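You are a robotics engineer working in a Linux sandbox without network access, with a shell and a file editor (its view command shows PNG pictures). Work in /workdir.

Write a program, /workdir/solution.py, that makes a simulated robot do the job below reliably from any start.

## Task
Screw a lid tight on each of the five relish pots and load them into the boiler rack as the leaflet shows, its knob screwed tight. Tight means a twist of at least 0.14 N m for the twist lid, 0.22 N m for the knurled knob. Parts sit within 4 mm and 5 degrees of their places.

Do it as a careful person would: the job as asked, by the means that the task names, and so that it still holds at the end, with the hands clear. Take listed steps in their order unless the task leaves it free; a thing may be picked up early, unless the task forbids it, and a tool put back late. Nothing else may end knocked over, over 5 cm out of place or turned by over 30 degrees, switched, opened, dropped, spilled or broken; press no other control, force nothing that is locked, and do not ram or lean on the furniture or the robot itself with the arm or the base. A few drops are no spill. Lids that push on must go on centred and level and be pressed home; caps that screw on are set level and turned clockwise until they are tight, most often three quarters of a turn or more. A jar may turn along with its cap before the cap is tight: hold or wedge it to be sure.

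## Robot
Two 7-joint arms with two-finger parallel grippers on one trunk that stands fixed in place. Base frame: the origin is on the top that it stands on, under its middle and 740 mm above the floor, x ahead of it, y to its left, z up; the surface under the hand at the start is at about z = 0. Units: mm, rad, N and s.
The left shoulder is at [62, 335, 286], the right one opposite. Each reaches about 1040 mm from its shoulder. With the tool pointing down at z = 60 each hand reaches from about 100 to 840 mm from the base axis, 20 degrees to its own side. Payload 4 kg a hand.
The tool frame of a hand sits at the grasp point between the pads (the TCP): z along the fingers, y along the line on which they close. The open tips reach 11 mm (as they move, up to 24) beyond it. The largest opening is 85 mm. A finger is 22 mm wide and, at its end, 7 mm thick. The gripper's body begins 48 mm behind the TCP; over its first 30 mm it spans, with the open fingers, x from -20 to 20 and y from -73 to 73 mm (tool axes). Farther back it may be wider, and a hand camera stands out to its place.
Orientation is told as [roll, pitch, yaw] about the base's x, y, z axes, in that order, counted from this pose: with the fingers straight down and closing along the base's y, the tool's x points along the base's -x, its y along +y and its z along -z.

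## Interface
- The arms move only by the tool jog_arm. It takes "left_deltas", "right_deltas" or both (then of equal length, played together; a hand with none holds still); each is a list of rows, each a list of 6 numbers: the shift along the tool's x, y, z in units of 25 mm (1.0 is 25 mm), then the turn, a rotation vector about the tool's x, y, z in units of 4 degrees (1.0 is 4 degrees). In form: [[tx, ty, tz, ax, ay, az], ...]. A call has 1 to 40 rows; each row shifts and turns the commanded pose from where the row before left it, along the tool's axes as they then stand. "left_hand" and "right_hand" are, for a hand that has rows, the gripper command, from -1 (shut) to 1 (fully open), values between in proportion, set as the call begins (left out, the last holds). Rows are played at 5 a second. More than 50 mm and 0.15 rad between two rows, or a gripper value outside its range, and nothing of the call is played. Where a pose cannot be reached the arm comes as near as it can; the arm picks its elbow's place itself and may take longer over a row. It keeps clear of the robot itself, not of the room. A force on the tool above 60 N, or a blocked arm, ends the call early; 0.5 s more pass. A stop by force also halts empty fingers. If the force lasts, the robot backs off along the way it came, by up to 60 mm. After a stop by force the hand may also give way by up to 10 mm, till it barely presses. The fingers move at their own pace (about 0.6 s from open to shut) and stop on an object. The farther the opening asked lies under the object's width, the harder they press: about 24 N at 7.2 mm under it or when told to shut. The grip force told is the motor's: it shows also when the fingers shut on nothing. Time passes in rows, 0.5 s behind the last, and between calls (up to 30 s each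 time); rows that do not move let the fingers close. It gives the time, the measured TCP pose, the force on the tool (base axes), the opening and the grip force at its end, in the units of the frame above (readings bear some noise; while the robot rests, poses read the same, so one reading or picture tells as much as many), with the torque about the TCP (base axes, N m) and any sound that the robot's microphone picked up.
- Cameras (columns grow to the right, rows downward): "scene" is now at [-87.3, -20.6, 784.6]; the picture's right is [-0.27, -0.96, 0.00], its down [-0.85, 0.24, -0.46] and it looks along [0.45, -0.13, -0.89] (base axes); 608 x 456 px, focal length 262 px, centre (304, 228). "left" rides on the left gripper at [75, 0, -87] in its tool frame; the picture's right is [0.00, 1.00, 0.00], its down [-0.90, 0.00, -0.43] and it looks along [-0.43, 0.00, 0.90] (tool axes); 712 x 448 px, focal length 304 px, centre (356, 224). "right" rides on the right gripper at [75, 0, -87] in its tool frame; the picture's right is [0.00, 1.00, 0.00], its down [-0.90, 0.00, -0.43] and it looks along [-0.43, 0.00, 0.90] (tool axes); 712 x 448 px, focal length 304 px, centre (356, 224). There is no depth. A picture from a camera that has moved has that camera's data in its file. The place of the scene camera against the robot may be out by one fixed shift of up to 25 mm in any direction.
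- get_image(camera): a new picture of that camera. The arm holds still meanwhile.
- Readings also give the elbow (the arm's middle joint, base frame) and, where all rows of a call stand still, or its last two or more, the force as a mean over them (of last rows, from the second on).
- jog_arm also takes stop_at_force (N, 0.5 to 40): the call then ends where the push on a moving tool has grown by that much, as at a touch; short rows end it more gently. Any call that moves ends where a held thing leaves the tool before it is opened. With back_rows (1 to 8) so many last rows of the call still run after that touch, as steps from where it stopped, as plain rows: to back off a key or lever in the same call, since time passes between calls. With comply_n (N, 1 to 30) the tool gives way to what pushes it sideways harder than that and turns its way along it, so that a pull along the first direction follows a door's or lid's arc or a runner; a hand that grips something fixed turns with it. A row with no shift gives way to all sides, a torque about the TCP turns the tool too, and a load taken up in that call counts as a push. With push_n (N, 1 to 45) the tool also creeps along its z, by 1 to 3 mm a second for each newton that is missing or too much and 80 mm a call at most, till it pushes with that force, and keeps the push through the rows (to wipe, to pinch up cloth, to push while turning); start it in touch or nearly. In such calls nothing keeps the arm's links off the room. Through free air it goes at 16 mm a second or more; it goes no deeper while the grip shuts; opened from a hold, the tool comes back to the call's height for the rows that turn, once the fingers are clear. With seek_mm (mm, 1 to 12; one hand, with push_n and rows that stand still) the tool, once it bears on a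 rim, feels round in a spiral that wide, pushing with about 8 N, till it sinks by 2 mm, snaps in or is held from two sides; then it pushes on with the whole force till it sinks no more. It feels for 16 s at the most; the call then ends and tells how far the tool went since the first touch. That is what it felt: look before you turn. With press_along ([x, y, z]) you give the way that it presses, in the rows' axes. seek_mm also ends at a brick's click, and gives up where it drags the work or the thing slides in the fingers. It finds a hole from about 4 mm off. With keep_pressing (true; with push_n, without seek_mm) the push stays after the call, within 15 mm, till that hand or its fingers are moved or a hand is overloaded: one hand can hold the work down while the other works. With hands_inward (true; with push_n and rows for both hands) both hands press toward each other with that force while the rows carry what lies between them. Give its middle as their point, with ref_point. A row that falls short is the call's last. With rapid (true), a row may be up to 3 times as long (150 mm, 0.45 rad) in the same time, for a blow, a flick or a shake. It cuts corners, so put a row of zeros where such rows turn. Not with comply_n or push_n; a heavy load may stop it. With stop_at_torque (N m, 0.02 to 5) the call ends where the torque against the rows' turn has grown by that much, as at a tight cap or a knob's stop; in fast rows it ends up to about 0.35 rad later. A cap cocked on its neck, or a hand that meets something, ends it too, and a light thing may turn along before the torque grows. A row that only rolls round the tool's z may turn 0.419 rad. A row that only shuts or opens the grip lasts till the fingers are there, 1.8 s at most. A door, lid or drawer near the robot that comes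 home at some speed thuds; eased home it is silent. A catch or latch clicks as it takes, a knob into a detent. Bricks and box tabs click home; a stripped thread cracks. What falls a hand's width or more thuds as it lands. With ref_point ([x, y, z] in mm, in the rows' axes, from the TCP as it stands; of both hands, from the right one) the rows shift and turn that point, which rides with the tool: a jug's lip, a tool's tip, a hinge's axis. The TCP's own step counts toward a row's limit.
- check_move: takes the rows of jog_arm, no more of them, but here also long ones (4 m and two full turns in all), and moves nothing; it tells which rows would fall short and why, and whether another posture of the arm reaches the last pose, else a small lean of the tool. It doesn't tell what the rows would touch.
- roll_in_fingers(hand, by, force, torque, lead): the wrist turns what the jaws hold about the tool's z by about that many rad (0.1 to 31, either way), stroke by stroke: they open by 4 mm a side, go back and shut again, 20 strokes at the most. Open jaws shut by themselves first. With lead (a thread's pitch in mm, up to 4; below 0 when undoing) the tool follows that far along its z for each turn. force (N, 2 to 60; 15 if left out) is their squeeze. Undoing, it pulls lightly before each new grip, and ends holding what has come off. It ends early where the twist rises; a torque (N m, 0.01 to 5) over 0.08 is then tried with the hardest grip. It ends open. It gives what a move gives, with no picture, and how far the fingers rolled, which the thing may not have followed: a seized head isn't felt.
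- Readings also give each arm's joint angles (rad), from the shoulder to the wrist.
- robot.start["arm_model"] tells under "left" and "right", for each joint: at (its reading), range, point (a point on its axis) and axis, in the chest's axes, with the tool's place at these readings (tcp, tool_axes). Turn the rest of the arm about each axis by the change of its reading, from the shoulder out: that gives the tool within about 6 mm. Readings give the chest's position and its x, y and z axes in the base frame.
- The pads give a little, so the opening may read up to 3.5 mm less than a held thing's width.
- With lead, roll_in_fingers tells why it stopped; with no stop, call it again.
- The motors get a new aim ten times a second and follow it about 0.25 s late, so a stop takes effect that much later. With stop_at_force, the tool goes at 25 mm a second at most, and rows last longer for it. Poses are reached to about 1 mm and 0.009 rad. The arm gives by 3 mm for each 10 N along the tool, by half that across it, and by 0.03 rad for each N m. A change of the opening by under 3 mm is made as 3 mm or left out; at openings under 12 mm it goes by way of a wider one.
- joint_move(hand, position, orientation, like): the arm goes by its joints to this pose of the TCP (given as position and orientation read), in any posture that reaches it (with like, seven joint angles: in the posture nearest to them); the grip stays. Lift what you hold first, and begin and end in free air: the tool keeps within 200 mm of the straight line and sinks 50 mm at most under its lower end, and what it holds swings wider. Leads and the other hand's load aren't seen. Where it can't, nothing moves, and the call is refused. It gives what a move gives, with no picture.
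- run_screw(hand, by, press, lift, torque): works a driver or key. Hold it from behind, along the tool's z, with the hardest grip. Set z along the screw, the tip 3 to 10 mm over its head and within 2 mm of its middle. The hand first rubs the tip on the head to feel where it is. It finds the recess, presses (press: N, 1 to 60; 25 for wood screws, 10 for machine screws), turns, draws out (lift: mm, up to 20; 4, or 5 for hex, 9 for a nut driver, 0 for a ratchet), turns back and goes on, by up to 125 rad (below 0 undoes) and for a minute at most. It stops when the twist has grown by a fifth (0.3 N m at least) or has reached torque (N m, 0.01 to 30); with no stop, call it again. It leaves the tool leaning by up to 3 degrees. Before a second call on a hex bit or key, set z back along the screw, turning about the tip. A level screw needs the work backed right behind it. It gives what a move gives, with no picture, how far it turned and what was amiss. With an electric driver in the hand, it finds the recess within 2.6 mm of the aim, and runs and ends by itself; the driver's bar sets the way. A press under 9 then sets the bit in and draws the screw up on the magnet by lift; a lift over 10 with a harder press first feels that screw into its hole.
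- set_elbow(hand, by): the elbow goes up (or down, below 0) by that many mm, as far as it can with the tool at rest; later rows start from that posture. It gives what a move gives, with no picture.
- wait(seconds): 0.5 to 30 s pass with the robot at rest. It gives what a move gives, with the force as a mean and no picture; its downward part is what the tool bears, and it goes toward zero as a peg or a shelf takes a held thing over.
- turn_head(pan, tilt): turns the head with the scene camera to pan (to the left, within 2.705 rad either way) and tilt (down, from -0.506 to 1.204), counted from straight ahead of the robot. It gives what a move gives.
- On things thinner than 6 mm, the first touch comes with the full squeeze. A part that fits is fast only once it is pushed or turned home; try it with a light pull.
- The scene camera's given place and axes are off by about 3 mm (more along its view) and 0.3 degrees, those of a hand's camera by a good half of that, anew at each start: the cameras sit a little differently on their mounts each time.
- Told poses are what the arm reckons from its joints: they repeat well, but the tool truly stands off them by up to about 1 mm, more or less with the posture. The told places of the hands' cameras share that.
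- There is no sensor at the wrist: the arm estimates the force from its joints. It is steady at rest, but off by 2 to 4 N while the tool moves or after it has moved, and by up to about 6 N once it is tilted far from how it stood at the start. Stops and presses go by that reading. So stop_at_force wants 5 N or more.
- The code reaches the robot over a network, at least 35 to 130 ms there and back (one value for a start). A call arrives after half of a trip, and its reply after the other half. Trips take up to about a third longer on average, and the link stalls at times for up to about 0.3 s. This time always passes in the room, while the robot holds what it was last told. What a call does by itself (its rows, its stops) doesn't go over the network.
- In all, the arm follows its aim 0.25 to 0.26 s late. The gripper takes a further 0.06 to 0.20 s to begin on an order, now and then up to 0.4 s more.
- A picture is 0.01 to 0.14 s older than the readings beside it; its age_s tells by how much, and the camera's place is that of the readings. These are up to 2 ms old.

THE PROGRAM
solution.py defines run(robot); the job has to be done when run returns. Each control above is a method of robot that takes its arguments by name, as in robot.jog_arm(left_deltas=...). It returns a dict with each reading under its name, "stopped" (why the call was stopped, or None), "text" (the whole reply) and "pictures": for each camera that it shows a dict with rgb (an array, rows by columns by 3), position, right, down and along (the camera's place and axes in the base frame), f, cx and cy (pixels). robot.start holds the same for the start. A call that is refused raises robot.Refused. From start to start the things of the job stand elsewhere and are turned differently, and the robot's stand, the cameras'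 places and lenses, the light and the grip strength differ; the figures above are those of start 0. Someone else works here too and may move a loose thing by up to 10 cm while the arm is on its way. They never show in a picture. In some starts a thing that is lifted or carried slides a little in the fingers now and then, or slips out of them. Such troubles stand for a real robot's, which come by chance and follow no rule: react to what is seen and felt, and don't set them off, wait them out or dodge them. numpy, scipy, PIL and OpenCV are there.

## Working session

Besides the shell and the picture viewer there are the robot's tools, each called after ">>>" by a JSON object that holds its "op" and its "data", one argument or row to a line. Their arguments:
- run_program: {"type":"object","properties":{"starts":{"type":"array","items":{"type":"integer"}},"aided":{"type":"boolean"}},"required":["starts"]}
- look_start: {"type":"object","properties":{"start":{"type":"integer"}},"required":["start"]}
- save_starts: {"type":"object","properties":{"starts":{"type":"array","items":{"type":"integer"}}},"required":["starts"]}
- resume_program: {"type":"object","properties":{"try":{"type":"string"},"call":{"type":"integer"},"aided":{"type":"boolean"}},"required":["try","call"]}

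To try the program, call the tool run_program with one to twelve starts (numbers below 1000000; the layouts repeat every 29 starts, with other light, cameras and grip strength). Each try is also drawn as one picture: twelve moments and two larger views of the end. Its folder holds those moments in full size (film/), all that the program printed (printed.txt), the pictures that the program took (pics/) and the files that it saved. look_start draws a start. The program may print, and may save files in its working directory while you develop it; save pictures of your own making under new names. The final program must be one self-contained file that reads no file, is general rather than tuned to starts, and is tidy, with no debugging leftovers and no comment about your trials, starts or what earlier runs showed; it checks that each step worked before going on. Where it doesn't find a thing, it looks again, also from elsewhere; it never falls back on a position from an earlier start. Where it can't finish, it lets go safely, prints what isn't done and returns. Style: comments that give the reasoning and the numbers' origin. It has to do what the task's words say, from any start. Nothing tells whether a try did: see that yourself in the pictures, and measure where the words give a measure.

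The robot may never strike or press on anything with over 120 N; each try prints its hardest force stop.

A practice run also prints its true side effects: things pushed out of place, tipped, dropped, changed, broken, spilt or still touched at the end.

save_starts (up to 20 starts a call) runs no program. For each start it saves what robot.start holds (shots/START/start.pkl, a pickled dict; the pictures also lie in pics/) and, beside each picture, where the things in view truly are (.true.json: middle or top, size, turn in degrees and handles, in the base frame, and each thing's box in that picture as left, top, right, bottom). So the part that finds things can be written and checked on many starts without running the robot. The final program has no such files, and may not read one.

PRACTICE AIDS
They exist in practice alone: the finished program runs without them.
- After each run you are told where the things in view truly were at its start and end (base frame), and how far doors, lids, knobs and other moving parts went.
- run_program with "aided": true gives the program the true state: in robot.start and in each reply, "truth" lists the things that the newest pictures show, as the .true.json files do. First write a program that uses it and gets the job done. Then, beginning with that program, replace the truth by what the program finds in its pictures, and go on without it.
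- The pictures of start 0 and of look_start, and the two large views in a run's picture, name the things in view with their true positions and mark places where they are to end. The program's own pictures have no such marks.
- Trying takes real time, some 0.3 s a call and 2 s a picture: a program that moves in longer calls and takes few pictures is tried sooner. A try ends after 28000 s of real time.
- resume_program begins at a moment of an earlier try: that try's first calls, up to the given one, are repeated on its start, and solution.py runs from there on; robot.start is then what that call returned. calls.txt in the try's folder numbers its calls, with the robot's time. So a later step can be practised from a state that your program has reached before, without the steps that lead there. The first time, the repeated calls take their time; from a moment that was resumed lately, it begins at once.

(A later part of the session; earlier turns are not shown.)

View /workdir/v/a.png

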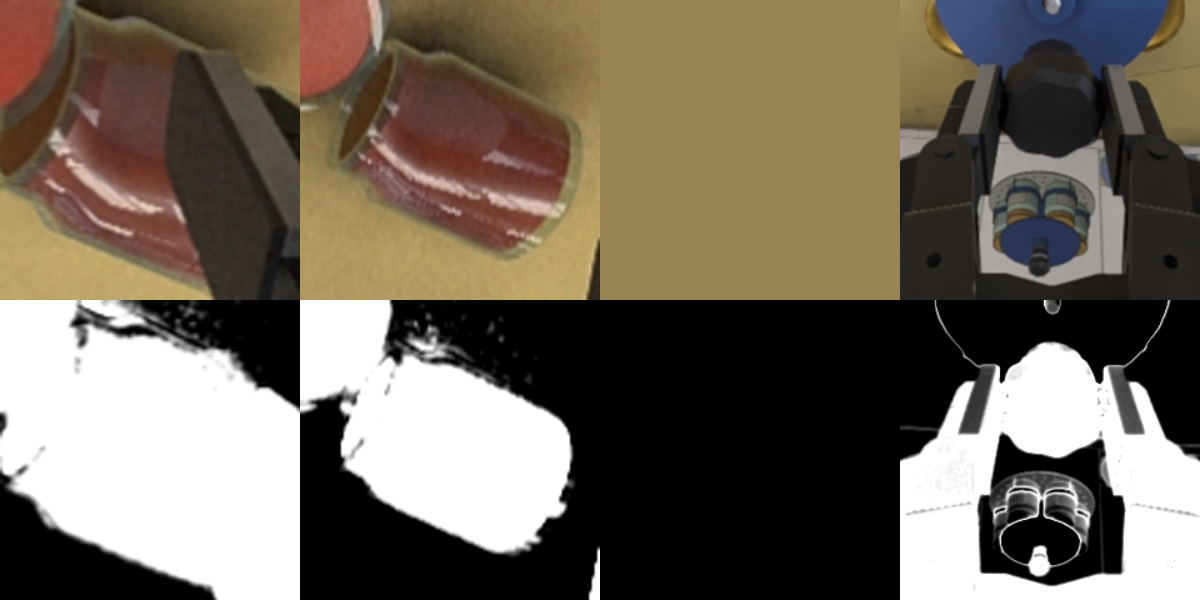

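```bash
cd /workdir; ls; wc -l src/*; cat mk.sh; cat src/1_model.py
```

```text
dev
lay.py
mk.sh
pics
runs
shots
solution.py
src
src_030
start0
v
   436 src/1_model.py
   506 src/2_eyes.py
    52 src/2_truth.py
   147 src/3_room.py
   897 src/4_job.py
   117 src/9_dev.py
  2155 total
#!/bin/bash
# mk.sh truth|dev|final
cd /workdir
case $1 in
 truth) cat src/1_model.py src/2_eyes.py src/2_truth.py src/3_room.py src/4_job.py src/9_dev.py > solution.py;;
 dev) cat src/1_model.py src/2_eyes.py src/3_room.py src/4_job.py src/9_dev.py > solution.py;;
 final) cat src/1_model.py src/2_eyes.py src/3_room.py src/4_job.py > solution.py;;
esac
python -c "import solution"
"""Load the boiler rack in the leaflet's order: divider, pots, lids, clamp disc, knob.

Lengths are in mm, angles in rad, and places in the base frame, with the table at z = 0.
The parts' sizes were measured in close pictures and with the fingers' opening.
"""
import heapq
from collections import Counter, defaultdict
from copy import copy
from dataclasses import dataclass, replace
from functools import lru_cache
from itertools import chain, islice, product
from math import acos, asin, atan2, cos, pi, radians, sin, sqrt, tan

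import cv2
import numpy as np
from scipy.optimize import differential_evolution, least_squares
from scipy.spatial.transform import Rotation

UP = np.array([0.0, 0.0, 1.0])


class Trouble(Exception):
    """A step did not go as it should; the message says how."""


def heading(angle):
    return np.array([cos(angle), sin(angle), 0.0])


def wrap(angle, period=2 * pi):
    return (angle + period / 2) % period - period / 2


def apart(a, b):
    """Distance between two places as seen from above."""
    return float(np.hypot(a[0] - b[0], a[1] - b[1]))


def circle(radius, z, count):
    angles = np.arange(count) * 2 * pi / count
    return np.column_stack([radius * np.cos(angles), radius * np.sin(angles), np.full(count, z)])


# ---------------------------------------------------------------------------- the parts

@dataclass(frozen=True)
class Kind:
    name: str
    count: int
    solids: tuple        # stacked cylinders (radius, top) that enclose it
    width: float = 0.0   # what the opening reads when it is held
    tips: float = 0.0    # height of the fingertips over its foot when it is held

    @property
    def radius(self):
        return self.solids[0][0]

    @property
    def height(self):
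        return self.solids[-1][1]


RACK = Kind("rack", 1, ((94, 4), (7, 103)))
# Taken by the hub, with the tips clear of the rings and the palm clear of the rack's stud.
DIVIDER = Kind("divider", 1, ((88, 29), (12.5, 52)), width=24, tips=33)
# Taken by the body, which ends 50 up, with the tips over the divider's rings.
POT = Kind("pot", 5, ((27, 68),), width=54, tips=33)
# The fingers thicken 5 mm over their tips; held so high, they pass over the neighbouring lids.
LID = Kind("lid", 5, ((26.5, 11),), width=52, tips=3.5)
DISC = Kind("disc", 1, ((69.5, 3), (13, 18)), width=26, tips=5)
KNOB = Kind("knob", 1, ((18, 33),), width=36, tips=15)
KINDS = (RACK, DISC, DIVIDER, POT, LID, KNOB)   # in the order in which they are told apart
# A pot with its lid on is taken by the lid, with the tips just over the glass's shoulder.
CLOSED_POT = Kind("closed pot", 5, ((27, 70.3),), width=52, tips=53)
# A lid that has fallen on its edge can be pinched by its faces.
LID_ON_EDGE = Kind("lid", 5, ((26.5, 53),), width=11.5, tips=42)

FIFTH = 2 * pi / 5
RING_ORBIT = 56.0              # from the divider's hub to the middle of a ring
RING_TO_HOLES = radians(-18)   # the leaflet shows the rings so far from the rack's straight rows of holes
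PLATE_TOP, RING_TOP, POST_TOP, STUD_TOP = 4.0, 33.0, 75.0, 103.0
LID_STARTS, LID_HOME = 66.3, 63.3   # a lid's foot where its thread begins, and half a turn later
KNOB_STARTS, KNOB_HOME = 100.7, 93.0   # the same for the knob, which takes six turns
KNOB_PITCH = 1.25                   # M8


@dataclass(eq=False)
class Thing:
    kind: Kind
    foot: np.ndarray     # the middle of its underside
    angle: float = 0.0   # towards a ring (divider) or along a straight row of holes (rack)
    blur: float = 0.0    # how far off its place may be
    done: bool = False   # screwed tight or, for the divider, turned as the leaflet shows

    def ring(self, index):
        return self.foot + RING_ORBIT * heading(self.angle + index * FIFTH)


# The light parts bounce when they fall, and may come to lie any way up. Their shapes are given as
# cylinders (radius, from, to) along the axis, about the middle of the widest one.
SHAPES = {LID: [(25.8, -5, 5)], KNOB: [(12, -25, 0), (17, -2, 5)]}


@dataclass
class Fallen:
    kind: Kind
    middle: np.ndarray
    turn: Rotation       # from upright

    @property
    def axis(self):
        return self.turn.apply(UP)

    def hulls(self):
        return [self.middle + self.turn.apply(np.vstack([circle(radius, z, 16) for z in ends]))
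                for radius, *ends in SHAPES[self.kind]]

    @property
    def bottom(self):
        return np.vstack(self.hulls())[:, 2].min()


# ---------------------------------------------------------------------------- the arms

# From the robot's arm model: the shoulder, the three lengths from there to the TCP, and the
# distances from shoulder to wrist that the elbow's range leaves, less a margin.
SHOULDER = np.array([60.0, 330.0, 286.0])
UPPER_ARM, FOREARM, HAND = 421.0, 314.0, 310.0
NEAREST, FARTHEST = 255.0, 722.0
WIDE_OPEN = 85.0
PAD_HALF_WIDTH = 11.0
CAMERA = np.array([75.0, 0.0, -87.0])   # in tool axes


def tip_reach(opening):
    """How far the fingertips lie beyond the TCP: they swing on 57 mm links, from 11 to 24."""
    return 10.7 + 0.96 * (sqrt(57.15 ** 2 - (opening / 2 - 4.9) ** 2) - 43)


@dataclass(frozen=True)
class Pose:
    """A tool pose whose fingers close level, so that a held thing stays upright.

    yaw is the heading of the camera's side; with lean the fingers point that way.
    """
    at: np.ndarray
    yaw: float
    lean: float = 0.0

    @property
    def axes(self):
        x = heading(self.yaw) * cos(self.lean) + UP * sin(self.lean)
        z = heading(self.yaw) * sin(self.lean) - UP * cos(self.lean)
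        return np.column_stack([x, heading(self.yaw - pi / 2), z])

    def moved(self, shift):
        return Pose(self.at + shift, self.yaw, self.lean)

    def raised(self, by):
        return self.moved(UP * by)

    def level(self, z):
        return self.raised(z - self.at[2])

    def back(self, by):
        return self.moved(-by * self.axes[:, 2])

    def approach(self):
        """Poses along the fingers' own line, closely enough spaced to check the way in."""
        return [self.back(by) for by in (0, 15, 30, 55, 90)]


def holding(kind, foot, yaw, lean):
    """The pose in which the pads' middle line, 10 mm behind the tips, crosses the thing's axis."""
    crossing = foot + UP * (kind.tips + PAD_HALF_WIDTH * abs(sin(lean)) + 10 * cos(lean))
    return Pose(crossing, yaw, lean).back(tip_reach(kind.width) - 10)


def line(start, end, step=40.0):
    """Poses along a straight move, within a row's limits of 50 mm and 0.15 rad."""
    shift, turn, tilt = end.at - start.at, wrap(end.yaw - start.yaw), end.lean - start.lean
    count = int(max(np.linalg.norm(shift) / step, np.hypot(turn, tilt) / 0.125)) + 1
    return [Pose(start.at + shift * s, start.yaw + turn * s, start.lean + tilt * s)
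            for s in np.arange(1, count + 1) / count]


@lru_cache
def hand_spheres(opening):
    """Spheres (x, y, z, radius) in tool axes that stand for the fingers, body, camera and wrist."""
    tip, face = tip_reach(opening), opening / 2
    half = [(x, face + 3.5, tip - back, 3.5) for x in (-8, 0, 8) for back in (3.5, 12, 22, 33)]
    half += [(x, face + 9, tip - back, 5) for x in (-3, 3) for back in (10, 20, 30, 40)]
    half += [(x, face + out, tip - back, 8) for x in (-8, 8) for out, back in ((12, 44), (26, 50))]
    half += [(x, y, z, 13) for x in (-8, 8) for y in (20, 40, 60) for z in (-60, -80)]
    half += [(x, y, -92, 20) for x in (50, 78) for y in (10, 30)]
    middle = [(0, 0, -60, 13), (0, 0, -105, 40)] + [(0, 0, z, 46) for z in (-150, -200, -250, -HAND)]
    return np.array(half + [(x, -y, z, r) for x, y, z, r in half] + middle, float)


@dataclass
class Load:
    thing: Thing
    offset: np.ndarray   # its foot in tool axes
    lean: float          # the tool's lean, with which it stands upright
    angle: float         # its angle less the tool's yaw


class Arm:
    def __init__(self, link, name):
        self.link, self.name = link, name
        self.side = 1 if name == "left" else -1
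        self.shoulder = SHOULDER * [1, self.side, 1]
        self.load = None
        self.opening = self.opening_sent = WIDE_OPEN   # a new opening goes out with the next rows
        self.aim_at, self.aim_axes = self.at, self.axes

    def reading(self, name):
        return np.array(self.link.readings[f"{self.name}_{name}"], float)

    @property
    def at(self):
        return self.reading("position")

    @property
    def axes(self):
        return Rotation.from_euler("xyz", self.reading("orientation")).as_matrix() @ np.diag([-1.0, 1, -1])

    @property
    def width(self):
        return float(self.reading("grip_width"))

    @property
    def twist(self):
        """The torque on the tool about the vertical. Its offset is steady only while the arm rests."""
        return float(self.reading("ft_torque")[2])

    @property
    def turned_over(self):
        """Whether the shoulder or the wrist is in its mirrored posture, half a turn round in two joints."""
        _, raised, upper_roll, _, fore_roll, *_ = self.reading("joint angles")
        return (raised < 0 and abs(upper_roll) > 1.2) or abs(fore_roll) > 2

    @property
    def pose(self):
        """The commanded pose. The last joint's reading tells which way round the wrist is wound."""
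        x, y, z = self.aim_axes.T
        roughly = self.azimuth(self.aim_at) - 0.7 * self.side * self.reading("joint angles")[6]
        return Pose(self.aim_at, roughly + wrap(atan2(y[0], -y[1]) - roughly), atan2(x[2], -z[2]))

    def azimuth(self, place):
        """The heading from the shoulder. With that yaw the last joint is in the middle of its range."""
        return atan2(place[1] - self.shoulder[1], place[0] - self.shoulder[0])

    def yaws(self, place, yaw, period, limit=radians(130)):
        """The yaws that differ from this by whole periods and twist the wrist within a limit, least first."""
        least = wrap(yaw - self.azimuth(place), period)
        twists = sorted(least + period * np.arange(-2, 3), key=abs)
        return [self.azimuth(place) + twist for twist in twists if abs(twist) <= limit]

    def polar(self, pose):
        """A pose as seen from the shoulder: azimuth, distance, height, twist and lean."""
        azimuth = self.azimuth(pose.at)
        return np.array([azimuth, apart(pose.at, self.shoulder), pose.at[2], pose.yaw - azimuth, pose.lean])

    def cartesian(self, corner):
        azimuth, distance, z, twist, lean = corner
        return Pose(self.shoulder + distance * heading(azimuth), azimuth + twist, lean).level(z)

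    def sweep(self, corners, step):
        """Poses that run evenly between polar corners: they stay in reach and within the wrist's stops."""
        poses = [self.cartesian(corners[0])]
        for a, b in zip(corners, corners[1:]):
            pieces = int(max(abs(b[0] - a[0]) / 0.3, abs(b[3] - a[3]) / 1.2)) + 1
            for corner in np.linspace(a, b, pieces + 1)[1:]:
                poses += line(poses[-1], self.cartesian(corner), step)
        return poses

    def joints(self, pose):
        """Elbow and wrist with the elbow straight up, or None if the pose is out of reach."""
        along = pose.axes[:, 2]
        wrist = pose.at - HAND * along
        span = np.linalg.norm(wrist - self.shoulder)
        if not NEAREST < span < FARTHEST or apart(wrist, self.shoulder) < 120:
            return None
        out = (wrist - self.shoulder) / span
        up = (UP - out * out[2]) / sqrt(1 - out[2] ** 2)
        ahead = (span ** 2 + UPPER_ARM ** 2 - FOREARM ** 2) / (2 * span)
        elbow = self.shoulder + out * ahead + up * sqrt(UPPER_ARM ** 2 - ahead ** 2)
        # The wrist bends by 2.04 rad at most.
        return (elbow, wrist) if (wrist - elbow) @ along > FOREARM * cos(1.98) else None

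    def cramp(self, pose):
        """By how much the wrist is too near the shoulder for the elbow to stay up of itself."""
        return max(0.0, 350 - apart(pose.back(HAND).at, self.shoulder))

    def winds(self, pose):
        """Whether the wrist would bend more to the side than down, from where it may turn over."""
        elbow, wrist = self.joints(pose)
        side, along = heading(self.azimuth(wrist) + pi / 2), pose.axes[:, 2]
        return abs(along @ side) > max(0.1, 2 * along @ np.cross(side, wrist - elbow) / FOREARM)

    def spheres(self, pose, opening, load=None):
        """Spheres for the hand with its load, and for the arm with the elbow first; None if out of reach."""
        joints = self.joints(pose)
        if joints is None:
            return None
        hand = hand_spheres(opening).copy()
        hand[:, :3] = pose.at + hand[:, :3] @ pose.axes.T
        if load:
            foot = pose.at + pose.axes @ load.offset
            radius, top = load.thing.kind.solids[0]
            rim = [circle(r - 3, z, int(r / 3)) for r in np.arange(radius, 10, -20) for z in (3, top)]
            rim = foot + np.vstack(rim)
            hand = np.vstack([hand, np.column_stack([rim, np.full(len(rim), 3)])])
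        elbow, wrist = joints
        links = np.vstack([np.linspace(elbow, (self.shoulder + elbow) / 2, 5), np.linspace(elbow, wrist, 7)])
        return hand, np.column_stack([links, np.full(len(links), 46)])

    def pose_for(self, foot, yaw):
        """The pose that puts the load's foot there."""
        pose = Pose(foot, yaw, self.load.lean)
        return pose.moved(-pose.axes @ self.load.offset)

    def load_foot(self):
        return self.at + self.axes @ self.load.offset

    def carried(self):
        """The load as it now stands."""
        return replace(self.load.thing, foot=self.load_foot(), angle=self.pose.yaw + self.load.angle)

    def rows(self, poses):
        at, axes, rows = self.aim_at, self.aim_axes, []
        for pose in poses:
            turn = Rotation.from_matrix(axes.T @ pose.axes).as_rotvec(degrees=True)
            rows.append([*(axes.T @ (pose.at - at) / 25), *(turn / 4)])
            at, axes = pose.at, pose.axes
        return np.array(rows).tolist()

    def play(self, rows, **options):
        """Play rows and keep track of the commanded pose. Returns why it stopped, or None."""
        if self.opening != self.opening_sent:
            options[f"{self.name}_hand"] = 2 * self.opening / WIDE_OPEN - 1
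        stopped = self.link.call("jog_arm", **{f"{self.name}_deltas": rows}, **options)["stopped"]
        self.opening_sent = self.opening
        for row in np.array(rows):
            self.aim_at = self.aim_at + self.aim_axes @ row[:3] * 25
            self.aim_axes = self.aim_axes @ Rotation.from_rotvec(row[3:] * 4, degrees=True).as_matrix()
        # The tool scatters by half a mm round its aim, so a reading corrects the reckoned aim
        # only in part. After a stop or a larger miss the reading is all there is to go by.
        miss = Rotation.from_matrix(self.aim_axes.T @ self.axes).as_rotvec()
        lost = stopped or np.linalg.norm(self.at - self.aim_at) > 2 or np.linalg.norm(miss) > 0.02
        trust = 1.0 if lost else 0.3
        self.aim_at = self.aim_at + trust * (self.at - self.aim_at)
        self.aim_axes = self.aim_axes @ Rotation.from_rotvec(trust * miss).as_matrix()
        return stopped

    def follow(self, poses):
        """Move through free air. Two rows of rest at the end let the next picture be still."""
        poses = poses + poses[-1:] * 2
        for first in range(0, len(poses), 40):
            stopped = self.play(self.rows(poses[first:first + 40]))
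            if stopped:
                raise Trouble(f"the {self.name} arm {stopped}")

    def go(self, *corners, step=30.0, within=4.0):
        """Move in straight lines, and correct until the tool is within so many mm of the last pose."""
        goal = corners[-1]
        for _ in range(4):
            self.follow([pose for a, b in zip((self.pose, *corners), corners) for pose in line(a, b, step)])
            if np.linalg.norm(self.at - goal.at) < within:
                return
            corners = [goal]
        if np.linalg.norm(self.at - goal.at) > 4:
            raise Trouble(f"the {self.name} hand did not get to its aim")

    def feel(self, pose, step=2.0):
        """Move until something is touched; 7 N is over the 4 N that the estimate may be off."""
        step = max(step, np.linalg.norm(pose.at - self.aim_at) / 38)
        return bool(self.play(self.rows(line(self.pose, pose, step)), stop_at_force=7))

    def spin(self, angle, per_row, **options):
        """Turn clockwise, as seen from above, about the tool's own axis."""
        count = int(np.ceil(abs(angle) / per_row))
        return self.play([[0, 0, 0, 0, 0, float(np.degrees(angle)) / count / 4]] * count, **options)

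    def press(self, force, **options):
        """Push straight down on the spot."""
        return self.play([[0] * 6] * 5, push_n=force, press_along=(-self.aim_axes[2]).tolist(), **options)

    def ease(self):
        """Take a push of 6 N off: the arm has given by 1.8 mm under it."""
        self.play([[0, 0, -1.8 / 25, 0, 0, 0]])

    def grip(self, opening):
        self.opening = opening
        self.play([[0] * 6] * 2)

    def can_follow(self, poses):
        """Ask the robot, which also knows its own body and its present posture."""
        rows = self.rows(poses[:-1][::len(poses) // 39 + 1] + poses[-1:])
        return "every row is in reach" in self.link.call("check_move", **{f"{self.name}_deltas": rows})["text"]

    def lift_elbow(self, stray):
        """Jogging lets the elbow stray sideways, towards the wall or the mast: from so far, bring it back up."""
        joints = self.joints(self.pose)
        if joints and np.linalg.norm(self.reading("elbow") - joints[0]) > stray:
            self.link.call("set_elbow", hand=self.name, by=300)
            self.aim_at, self.aim_axes = self.at, self.axes

    def unwind(self, pose):
        """Go by the joints to an upright pose, with the elbow up and the wrist untwisted."""
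        elbow, wrist = self.joints(pose)
        upper, fore = (elbow - self.shoulder) / UPPER_ARM, (wrist - elbow) / FOREARM
        raised, bent = atan2(upper @ heading(pose.yaw), upper[2]), acos(upper @ fore)
        self.link.call("joint_move", hand=self.name, position=pose.at.tolist(),
                       orientation=[0, 0, wrap(pose.yaw + pi)],
                       like=[-self.side * pose.yaw, raised, 0, bent, 0, pi - raised - bent, 0])
        self.aim_at, self.aim_axes = self.at, self.axes


class Link:
    """The robot and its newest readings."""

    def __init__(self, robot):
        self.robot, self.readings = robot, robot.start

    def call(self, control, **arguments):
        try:
            reply = getattr(self.robot, control)(**arguments)
        except self.robot.Refused as refusal:
            raise Trouble(f"{control} was refused: {refusal}") from refusal
        if "left_position" in reply:
            self.readings = reply
        return reply
```

```bash
cd /workdir; cat src/2_eyes.py | head -420
```

```text
# ---------------------------------------------------------------------------- outlines

@dataclass(frozen=True, eq=False)
class Rim:
    """Points along an upright wall that has this colour on its inside.

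    Points and outward normals are complex numbers, x + iy, in the thing's own frame. Where the
    wall faces the camera its outline is its bottom edge, elsewhere its top edge.
    """
    colour: str
    points: np.ndarray
    normals: np.ndarray
    bottom: object
    top: object
    depth: float = 20.0   # how far inside the wall the colour is sure


def round_rim(colour, radius, bottom, top, count, middles=(0,), depth=20.0):
    """The rim of a cylinder; a radius below zero stands for a bore."""
    spokes = np.exp(2j * pi * np.arange(count) / count)
    points = np.concatenate([middle + abs(radius) * spokes for middle in middles])
    return Rim(colour, points, np.tile(np.sign(radius) * spokes, len(middles)), bottom, top, depth)


# For each kind its rims, and the least mean contrast that tells it from a chance likeness. Radii
# and heights are those at which the colours' edges show in close pictures. The relish is seen
# through the pot's mouth: the glass bounds it on the near side, its own level on the far side.
OUTLINES = {
    RACK: ([round_rim("grey", 94, 0, 4, 90)], 0.45),
    DISC: ([round_rim("blue", 67.5, 1.5, 2.7, 60)], 0.45),
    DIVIDER: ([round_rim("blue", radius, 19, 29, 12, RING_ORBIT * np.exp(1j * FIFTH * np.arange(5)), depth=1.0)
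               for radius in (30.5, -28.5)], 0.08),
    POT: ([round_rim("relish", 21.1, 68, 63, 36)], 0.42),
    LID: ([round_rim("gold", 25.8, -0.7, 9, 36)], 0.3),
    KNOB: ([round_rim("black", 17, 27, 28.5, 32)], 0.45),
    CLOSED_POT: ([round_rim("gold", 25.8, 58.6, 68.3, 36)], 0.3),
}
KNOB_SHANK = round_rim("black", 12, 0, 0, 32)   # shows under the head when the knob is held
# The rack's holes lie on four circles, each with a hole in each of the five straight rows.
HOLES = round_rim("dark", 2.5, PLATE_TOP, PLATE_TOP, 4, [
    radius * np.exp(2j * pi * n / count)
    for radius, count in ((30, 10), (46, 15), (62, 20), (78, 25)) for n in range(count)])

# The ways in which a place (x, y, z, angle) may be free, each scaled to shift an outline by a mm.
SLIDES, RISES, TURNS = [[1, 0, 0, 0], [0, 1, 0, 0]], [[0, 0, 1, 0]], [[0, 0, 0, 1 / RING_ORBIT]]


def joint_rims(things):
    """The rims of all these things as one outline, about the first one's foot."""
    return [replace(rim, points=complex(*(thing.foot - things[0].foot)[:2]) + rim.points * np.exp(1j * thing.angle),
                    normals=rim.normals * np.exp(1j * thing.angle),
                    bottom=rim.bottom + thing.foot[2], top=rim.top + thing.foot[2])
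            for thing in things for rim in OUTLINES[thing.kind][0]]


def hull(thing, margin=3.0):
    """Points whose hull encloses the thing; of a post or hub only as much as of the part under it."""
    radius, top = thing.kind.solids[0]
    return thing.foot + np.vstack([circle(radius + margin, z, 20) for z in (0, top + margin)])


def finger_hulls(opening):
    """The pads and the links behind them, in tool axes, as the hand camera shows them."""
    tip, face = tip_reach(opening), opening / 2
    pad = (face - 1, tip + 1), (face + 8, tip + 1), (face + 16, tip - 6), (face - 1, tip - 40), (face + 16, tip - 40)
    link = (face - 4, tip - 36), (face + 33, tip - 44), (4, -56), (face + 36, -75), (4, -75)
    return [np.array([(x, side * y, z) for x in (-half, half) for y, z in corners])
            for corners, half in ((pad, 12), (link, 20)) for side in (1, -1)]


class Leaflet:
    """The leaflet on its stand: a wedge, given by the middle of its lower edge and the way it leans."""
    HALF_WIDTH, DEPTH, HEIGHT, LEAN = 210.0, 193.0, 265.0, radians(30)

    def __init__(self, front, angle):
        self.front, self.back, self.along = front, heading(angle), heading(angle + pi / 2)

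    @classmethod
    def rims(cls):
        """Its lower edge, and the lower half of its sides, which have the table behind them."""
        across, up = np.linspace(-1, 1, 12) * (cls.HALF_WIDTH - 15), np.linspace(15, 140, 6)
        sides = [Rim("paper", up * tan(cls.LEAN) + side * cls.HALF_WIDTH, np.full(6, side), up, up)
                 for side in (1j, -1j)]
        return [Rim("paper", 1j * across, np.full(12, -1 + 0j), 0, 0), *sides]

    def hull(self):
        profile = (-3, 0), (self.DEPTH, 0), (self.HEIGHT * tan(self.LEAN), self.HEIGHT + 5)
        return np.array([self.front + side * (self.HALF_WIDTH + 5) * self.along + back * self.back + z * UP
                         for side in (1, -1) for back, z in profile])

    def distance(self, points):
        offsets = points - self.front
        behind, beside = offsets @ self.back, np.abs(offsets @ self.along) - self.HALF_WIDTH
        across = np.maximum(behind - self.DEPTH, offsets[:, 2] * sin(self.LEAN) - behind * cos(self.LEAN))
        outside = np.where((beside > 0) & (across > 0), np.hypot(beside, across), np.maximum(beside, across))
        return np.maximum(outside, offsets[:, 2] - self.HEIGHT)


class Table:
    """The table's top, which lies square to the robot."""

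    def __init__(self, low, high):
        self.low, self.high = low, high
        self.edges = [(heading(0), high[0]), (heading(pi / 2), high[1]),
                      (heading(pi), -low[0]), (heading(-pi / 2), -low[1])]

    def grid(self, step, margin):
        axes = [np.arange(low + margin, high - margin, step) for low, high in zip(self.low, self.high)]
        return np.stack(np.meshgrid(*axes, 0.0, indexing="ij"), axis=-1).reshape(-1, 3)


# ---------------------------------------------------------------------------- pictures

def ramp(values, low, high):
    return np.clip((values - low) / (high - low), 0, 1)


def lattice(counts):
    return np.array(list(product(*(range(-count, count + 1) for count in counts))), float)


class Picture:
    """A picture with its geometry, and maps of how much each pixel looks like each material."""

    def __init__(self, shot, tints):
        """tints counts the yellowish tints in all of this camera's pictures; this one is added."""
        self.position = np.array(shot["position"], float)
        self.axes = np.array([shot["right"], shot["down"], shot["along"]], float)
        self.focal, self.centre = shot["f"], np.array([shot["cx"], shot["cy"]]) - 0.5
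        # The ratios of red and blue to green do not change with the light's strength, and a
        # camera's cast only shifts their logarithms. The table has the commonest yellowish tint.
        red, green, blue = cv2.split(np.log(cv2.GaussianBlur(np.float32(shot["rgb"]), (0, 0), 0.7) + 4))
        red, blue, lit = red - green, blue - green, green > np.log(50)
        counts, reds, blues = np.histogram2d(red[lit], blue[lit], tints.shape, ((-0.27, 0.33), (-0.63, -0.23)))
        tints += counts
        row, column = np.unravel_index(cv2.GaussianBlur(tints, (0, 0), 1.5).argmax(), tints.shape)
        # Blue, grey, the table and gold lie near one line of tints, at a yellow of -0.9, 0, 1 and 2.
        # Red tells how far off that line a pixel is, and light how much brighter than the table nearby.
        self.yellow = 1 + (float(blues[column:column + 2].mean()) - blue) / 0.4
        self.red = (red - float(reds[row:row + 2].mean())) / 0.4 - 0.25 * (self.yellow - 1)
        table = np.float32(lit & (np.hypot(self.yellow - 1, self.red) < 0.2))
        usual = (green * (table + 1e-3)).sum() / (table + 1e-3).sum()
        self.light = green - (cv2.blur(green * table, (121, 121)) + 0.02 * usual) / (cv2.blur(table, (121, 121)) + 0.02)
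        self.light[green > np.log(250)] *= 3   # what is clipped is brighter than it shows
        self.hidden = np.zeros(green.shape, np.uint8)
        self.maps = {}

    def paint(self, colour):
        yellow, red, light = self.yellow, self.red, self.light
        match colour:
            case "table":
                return ramp(np.hypot(yellow - 1, 2 * red), 0.6, 0.3) * ramp(light, -1.0, -0.7)
            case "paper":
                return 1 - self.paint("table")
            case "gold":   # its highlights are paler, but brighter than the table
                return np.maximum(ramp(yellow, 1.15, 1.6), ramp(light, 0.15, 0.35) * ramp(yellow, 0.4, 0.8))
            case "relish":   # from pale pink in a highlight to deep red
                return 1.3 * np.sqrt(ramp(red, 0.1, 2.4))
            case "blue":
                return ramp(yellow + red, 0.9, -1.2)
            case "grey":
                return ramp(yellow, 0.95, 0.05) * ramp(yellow, -0.7, -0.3) * ramp(red, 0.5, 0.2)
            case "black":   # its top is a dull grey, its sides mirror the table darkly
                return ramp(0.6 * (1 - yellow) - light, 0.4, 1.4) * ramp(yellow, -0.7, -0.3) * ramp(red, 0.5, 0.2)
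            case "dark":   # the divider's blue rings are left out
                return np.where(self.paint("blue") > 0.6, np.nan, -light)

    def project(self, points):
        seen = (points - self.position) @ self.axes.T
        return np.clip(self.centre + self.focal * seen[..., :2] / np.maximum(seen[..., 2:], 1), -30000, 30000)

    def covered(self, hulls):
        mask = np.zeros_like(self.hidden)
        for points in hulls:
            if ((points - self.position) @ self.axes[2]).max() > 1:
                cv2.fillConvexPoly(mask, cv2.convexHull(np.int32(self.project(points) + 0.5)), 1)
        return mask

    def without(self, hulls):
        """The same picture, less what these hulls cover."""
        picture = copy(self)
        picture.hidden, picture.maps = self.hidden | self.covered(hulls), {}
        return picture

    def strength(self, colour):
        """The colour's map, with NaN for what is hidden."""
        if colour not in self.maps:
            self.maps[colour] = np.float32(np.where(self.hidden, np.nan, self.paint(colour)))
        return self.maps[colour]

    def sample(self, colour, points):
        """The colour's strength at rows of points; NaN where they are hidden or out of view."""
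        pixels = np.float32(self.project(points))
        return np.vstack([cv2.remap(self.strength(colour), part, None, cv2.INTER_LINEAR, borderValue=np.nan)
                          for part in np.array_split(pixels, len(pixels) // 30000 + 1)])

    def contrast(self, rims, places, gap):
        """How much more colour there is just inside the rims than outside, for places (x, y, z, angle)."""
        middles, turns = places[:, :1] + 1j * places[:, 1:2], np.exp(1j * places[:, 3:])
        # An edge is smeared over a pixel or so to each side.
        gap = np.maximum(gap, 1.2 * np.linalg.norm(places[:, :3] - self.position, axis=1, keepdims=True) / self.focal)
        parts = []
        for rim in rims:
            points, normals = middles + rim.points * turns, rim.normals * turns
            facing = ((complex(*self.position[:2]) - points) * normals.conj()).real > 0
            z = places[:, 2:3] + np.where(facing, rim.bottom, rim.top)
            inside, outside = (self.sample(rim.colour, np.dstack([xy.real, xy.imag, z]))
                               for xy in (points - np.minimum(gap, rim.depth) * normals, points + gap * normals))
            parts.append(inside - outside)
        return np.hstack(parts)

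    def scores(self, rims, places, gap, in_view=1.0):
        """The mean contrast for each place; less of it counts where less than this share is in view."""
        parts = (self.contrast(rims, part, gap) for part in np.array_split(places, len(places) // 1000 + 1))
        return np.concatenate([np.nan_to_num(part).mean(axis=1) / np.maximum(np.isfinite(part).mean(axis=1), in_view)
                               for part in parts])

    def likeness(self, kind, place, in_view):
        """The outline's contrast there as a multiple of the least one; none unless this share is in view."""
        rims, least = OUTLINES[kind]
        contrast = self.contrast(rims, place[None], 1.5)
        return np.nanmean(contrast) / least if np.isfinite(contrast).mean() >= in_view else 0.0

    def stands_free(self, thing):
        """Whether the table shows round it. That tells the knob from black parts of the robot."""
        radius, top = thing.kind.solids[0]
        around = self.sample("table", thing.foot + circle(radius + 9, top, 24)[None])
        return np.nan_to_num(around, nan=0.5).mean() > (0.62 if thing.kind is KNOB else 0.2)

    def bare(self, thing):
        """Whether mostly the table shows where the thing's body or hub would be."""
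        radius, top = thing.kind.solids[-1]
        body = thing.foot + np.array([circle(0.7 * radius, z, 6) for z in np.linspace(0, top, 4)])
        return np.nan_to_num(self.sample("table", body)).mean() > 0.55


def fit(pictures, rims, places, step, moves, in_view=1.0):
    """The place where the rims show best: the best of these, refined along the moves in ever finer steps."""
    while True:
        scores = sum(picture.scores(rims, places, 0.75 * step, in_view) for picture in pictures)
        best, step = places[scores.argmax()], step / 2
        if step < 0.1:
            return best
        places = best + step * lattice([2] * len(moves)) @ moves


def fit_near(picture, thing, reach, moves=SLIDES, in_view=1.0):
    """The place where the thing shows best, within that reach of where it is thought to be."""
    step, moves = min(4.0, reach / 2), moves + TURNS * (thing.kind is DIVIDER)
    places = [*thing.foot, thing.angle] + step * lattice([int(np.ceil(reach / step))] * len(moves)) @ moves
    return fit([picture], OUTLINES[thing.kind][0], places, step, moves, in_view)


def sightings(picture, table, kinds):
    """The things on the table that the picture shows. What one covers cannot be taken for another."""
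    found, grid = [], table.grid(5, margin=15)
    grid = grid[np.linalg.norm(grid - picture.position, axis=1) < 1200]   # beyond, the knob is under 9 pixels wide
    for kind in kinds:
        rims, least = OUTLINES[kind]
        radius, top = kind.solids[-1]
        coloured = np.nan_to_num(picture.sample(rims[0].colour, grid[:, None] + circle(0.7 * radius, top, 3)))
        angles = np.radians(np.arange(0, 72, 4)) if kind is DIVIDER else [0.0]
        places = np.array([(*foot, angle) for foot in grid[coloured.max(axis=1) > 0.5] for angle in angles])
        if not len(places):
            continue
        scores = picture.scores(rims, places, 4.0)
        for _ in range(kind.count + 5):
            if scores.max() < least / 2.5:
                break
            first = places[scores.argmax()]
            scores[np.hypot(*(places - first)[:, :2].T) < 1.7 * kind.radius] = 0
            place = fit_near(picture, Thing(kind, first[:3], first[3]), 4)
            thing = Thing(kind, place[:3], place[3], blur=np.linalg.norm(place[:3] - picture.position) / 100)
            if picture.likeness(kind, place, 0.85) > 1 and picture.stands_free(thing) and not picture.bare(thing):
                found.append(thing)
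                picture = picture.without([hull(thing, margin=-3.0)])
    return found


HEAD_PANS = (-0.6, 0.6, 0.0)   # together these views cover the table


class Eyes:
    """Takes the pictures, and keeps the room's list of things in line with them."""

    def __init__(self, link, room):
        self.link, self.room = link, room
        self.sought = KINDS
        self.refuted = []   # what was seen from afar but not from close by
        self.tints = defaultdict(lambda: np.zeros((60, 40)))
        self.shifts = defaultdict(lambda: np.zeros(3))   # each camera's true place less the told one

    def take(self, camera):
        picture = Picture(self.link.call("get_image", camera=camera)["pictures"][camera], self.tints[camera])
        return picture.without([self.room.leaflet.hull()] if self.room.leaflet else [])

    def from_head(self, pan):
        self.link.call("turn_head", pan=pan, tilt=1.15)
        picture = self.take("scene")
        picture.position += self.shifts["scene"]
        # The black fingertips would pass for the knob.
        box = np.array(list(product((-45, 45), (-95, 95), (-130, 40))))
        return picture.without([arm.at + box @ arm.axes.T for arm in self.room.arms])

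    def from_hand(self, arm):
        picture = self.take(arm.name)
        picture.position += self.shifts[arm.name] @ picture.axes
        picture.hidden[-25:] = 1   # the palm
        return picture.without([arm.at + points @ arm.axes.T for points in finger_hulls(arm.width)])

    # ------------------------------------------------------------------ the first survey

    def map_room(self, from_head, from_hands):
        """Find the table, the leaflet and the things, and how far the head camera's told place is out."""
        for _ in range(2):
            self.room.table = self.find_table(from_head + from_hands)
            self.room.leaflet = self.find_leaflet(from_head + from_hands)
            far, near = ([picture.without([self.room.leaflet.hull()]) for picture in pictures]
                         for pictures in (from_head, from_hands))
            if not self.shifts["scene"].any():
                self.shifts["scene"] = self.head_shift(far, near)
                for picture in from_head:
                    picture.position += self.shifts["scene"]
        for picture in far + near:
            self.update(picture)

    @staticmethod
    def find_table(pictures):
        """The largest yellow patch; its neighbours are of other colours."""
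        xs, ys = np.arange(-700, 1500, 10.0), np.arange(-1200, 1200, 10.0)
        plane = np.stack(np.meshgrid(xs, ys, 0.0, indexing="ij"), axis=-1)[:, :, 0]
        yellow = np.any([picture.sample("table", plane) > 0.7 for picture in pictures], axis=0)
        count, patches, sizes, _ = cv2.connectedComponentsWithStats(
            cv2.morphologyEx(np.uint8(yellow), cv2.MORPH_OPEN, np.ones((5, 5))))
        if count < 2:
            raise Trouble("no table in sight")
        top = patches == 1 + sizes[1:, cv2.CC_STAT_AREA].argmax()
        xs, ys = (axis[lengths > 0.25 * lengths.max()] for axis, lengths in ((xs, top.sum(1)), (ys, top.sum(0))))
        return Table((xs[0], ys[0]), (xs[-1], ys[-1]))

    def find_leaflet(self, pictures):
        table = self.room.table
        places = np.array([(*foot, angle) for foot in table.grid(24, 60) for angle in np.arange(54) * 2 * pi / 54])
        # Its stand is on the table too, which rules out the table's own edges.
        backs = places[:, :2] + Leaflet.DEPTH * np.column_stack([np.cos(places[:, 3]), np.sin(places[:, 3])])
        places = places[((backs > table.low) & (backs < table.high)).all(axis=1)]
        place = fit(pictures, Leaflet.rims(), places, 24, SLIDES + [[0, 0, 0, 1 / Leaflet.HALF_WIDTH]])
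        return Leaflet(place[:3], place[3])

    def head_shift(self, from_head, from_hands):
        """The shift that brings the things in the head's pictures onto those in the hands' pictures."""
        sure = [thing for picture in from_hands for thing in sightings(picture, self.room.table, KINDS)]
        slopes, misses = [], []
        for picture in from_head:
            for thing in sightings(picture, self.room.table, KINDS):
                ray = thing.foot + UP * thing.kind.solids[0][1] - picture.position
                for twin in sure:
                    if twin.kind is thing.kind and apart(twin.foot, thing.foot) < 50:
                        slopes += [[1, 0, -ray[0] / ray[2]], [0, 1, -ray[1] / ray[2]]]
                        misses += list((twin.foot - thing.foot)[:2])
        slopes = np.reshape(slopes, (-1, 3))
        return least_squares(lambda shift: [*(slopes @ shift - misses), *(shift / 8)], np.zeros(3),
                             loss="soft_l1", f_scale=3).x

    def calibrate(self, arm, pictures, rack):
        """The rack stands at one place on the table, so where it seems to be tells the camera's error."""
        seeming = [fit_near(picture, rack, 8, SLIDES + RISES)[:3] for picture in pictures]
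        slopes = [np.hstack([np.eye(3)[:, :2], -picture.axes.T]) for picture in pictures]
        x, y, *shift = np.linalg.lstsq(np.vstack(slopes), np.hstack(seeming), rcond=None)[0]
        rack.foot = np.array([x, y, 0.0])
        self.shifts[arm.name] += shift

    # ------------------------------------------------------------------ keeping track

    def update(self, picture):
        """Add what is newly in sight, move what has been moved, and forget what is gone."""
        room = self.room
        picture = picture.without(map(hull, room.loaded))
        seen = sightings(picture, room.table, [kind for kind in self.sought if kind is not RACK or not room.loaded])
        room.loose = [old for old in room.loose if old.kind is RACK or not picture.bare(old)
                      or any(apart(new.foot, old.foot) < old.kind.radius for new in room.known(old.kind, seen))]
        for new in seen:
            old = min(room.known(new.kind), key=lambda old: apart(old.foot, new.foot), default=None)
            if not old or (new.kind is not RACK and apart(old.foot, new.foot) > 1.7 * new.kind.radius):
                # A refuted thing counts again only when it shows from close by, within 350 mm.
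                ghosts = room.known(new.kind, self.refuted) if new.blur > 3.5 else []
                if all(apart(new.foot, ghost.foot) > 25 for ghost in ghosts):
                    room.loose.append(new)
            elif new.blur < old.blur or apart(old.foot, new.foot) > new.blur + old.blur:
                old.foot, old.angle, old.blur = new.foot, new.angle, new.blur

    @staticmethod
    def measure(picture, thing, reach=8.0):
        """Fit the thing's place anew, within that reach; False if it does not show there.

        A thing that is expected needs less contrast than a new one: highlights can pale it.
        """
        place = fit_near(picture, thing, reach, in_view=0.4)
        if picture.likeness(thing.kind, place, 0.3) < 0.7:
            return False
        thing.foot, thing.angle, thing.blur = place[:3], place[3], 1.0
        return True

    def confirm(self, picture, thing):
        """Whether the thing shows within 3 mm of its place."""
        twin = copy(thing)
        return self.measure(picture, twin) and apart(twin.foot, thing.foot) < 3

    def measure_rack(self, picture, rack):
        """Fit the rack and what is in it as one piece, which someone may have moved; False if it does not show."""
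        stack = [rack, *self.room.loaded]
        rims, moves = joint_rims(stack), SLIDES + TURNS
        near = [*rack.foot, 0] + 3 * lattice([2, 2, 2]) @ moves
        far = fit_near(picture, rack, 130) * [1, 1, 1, 0] + 3 * lattice([60]) @ TURNS
        places = np.array([fit([picture], rims, first, 3, moves, in_view=0.3) for first in (near, far)])
        # What lies under other parts adds no contrast, so a true fit scores from 0.2 up.
        scores = picture.scores(rims, places, 1.5, in_view=0.3)
        if scores.max() < 0.15:
```

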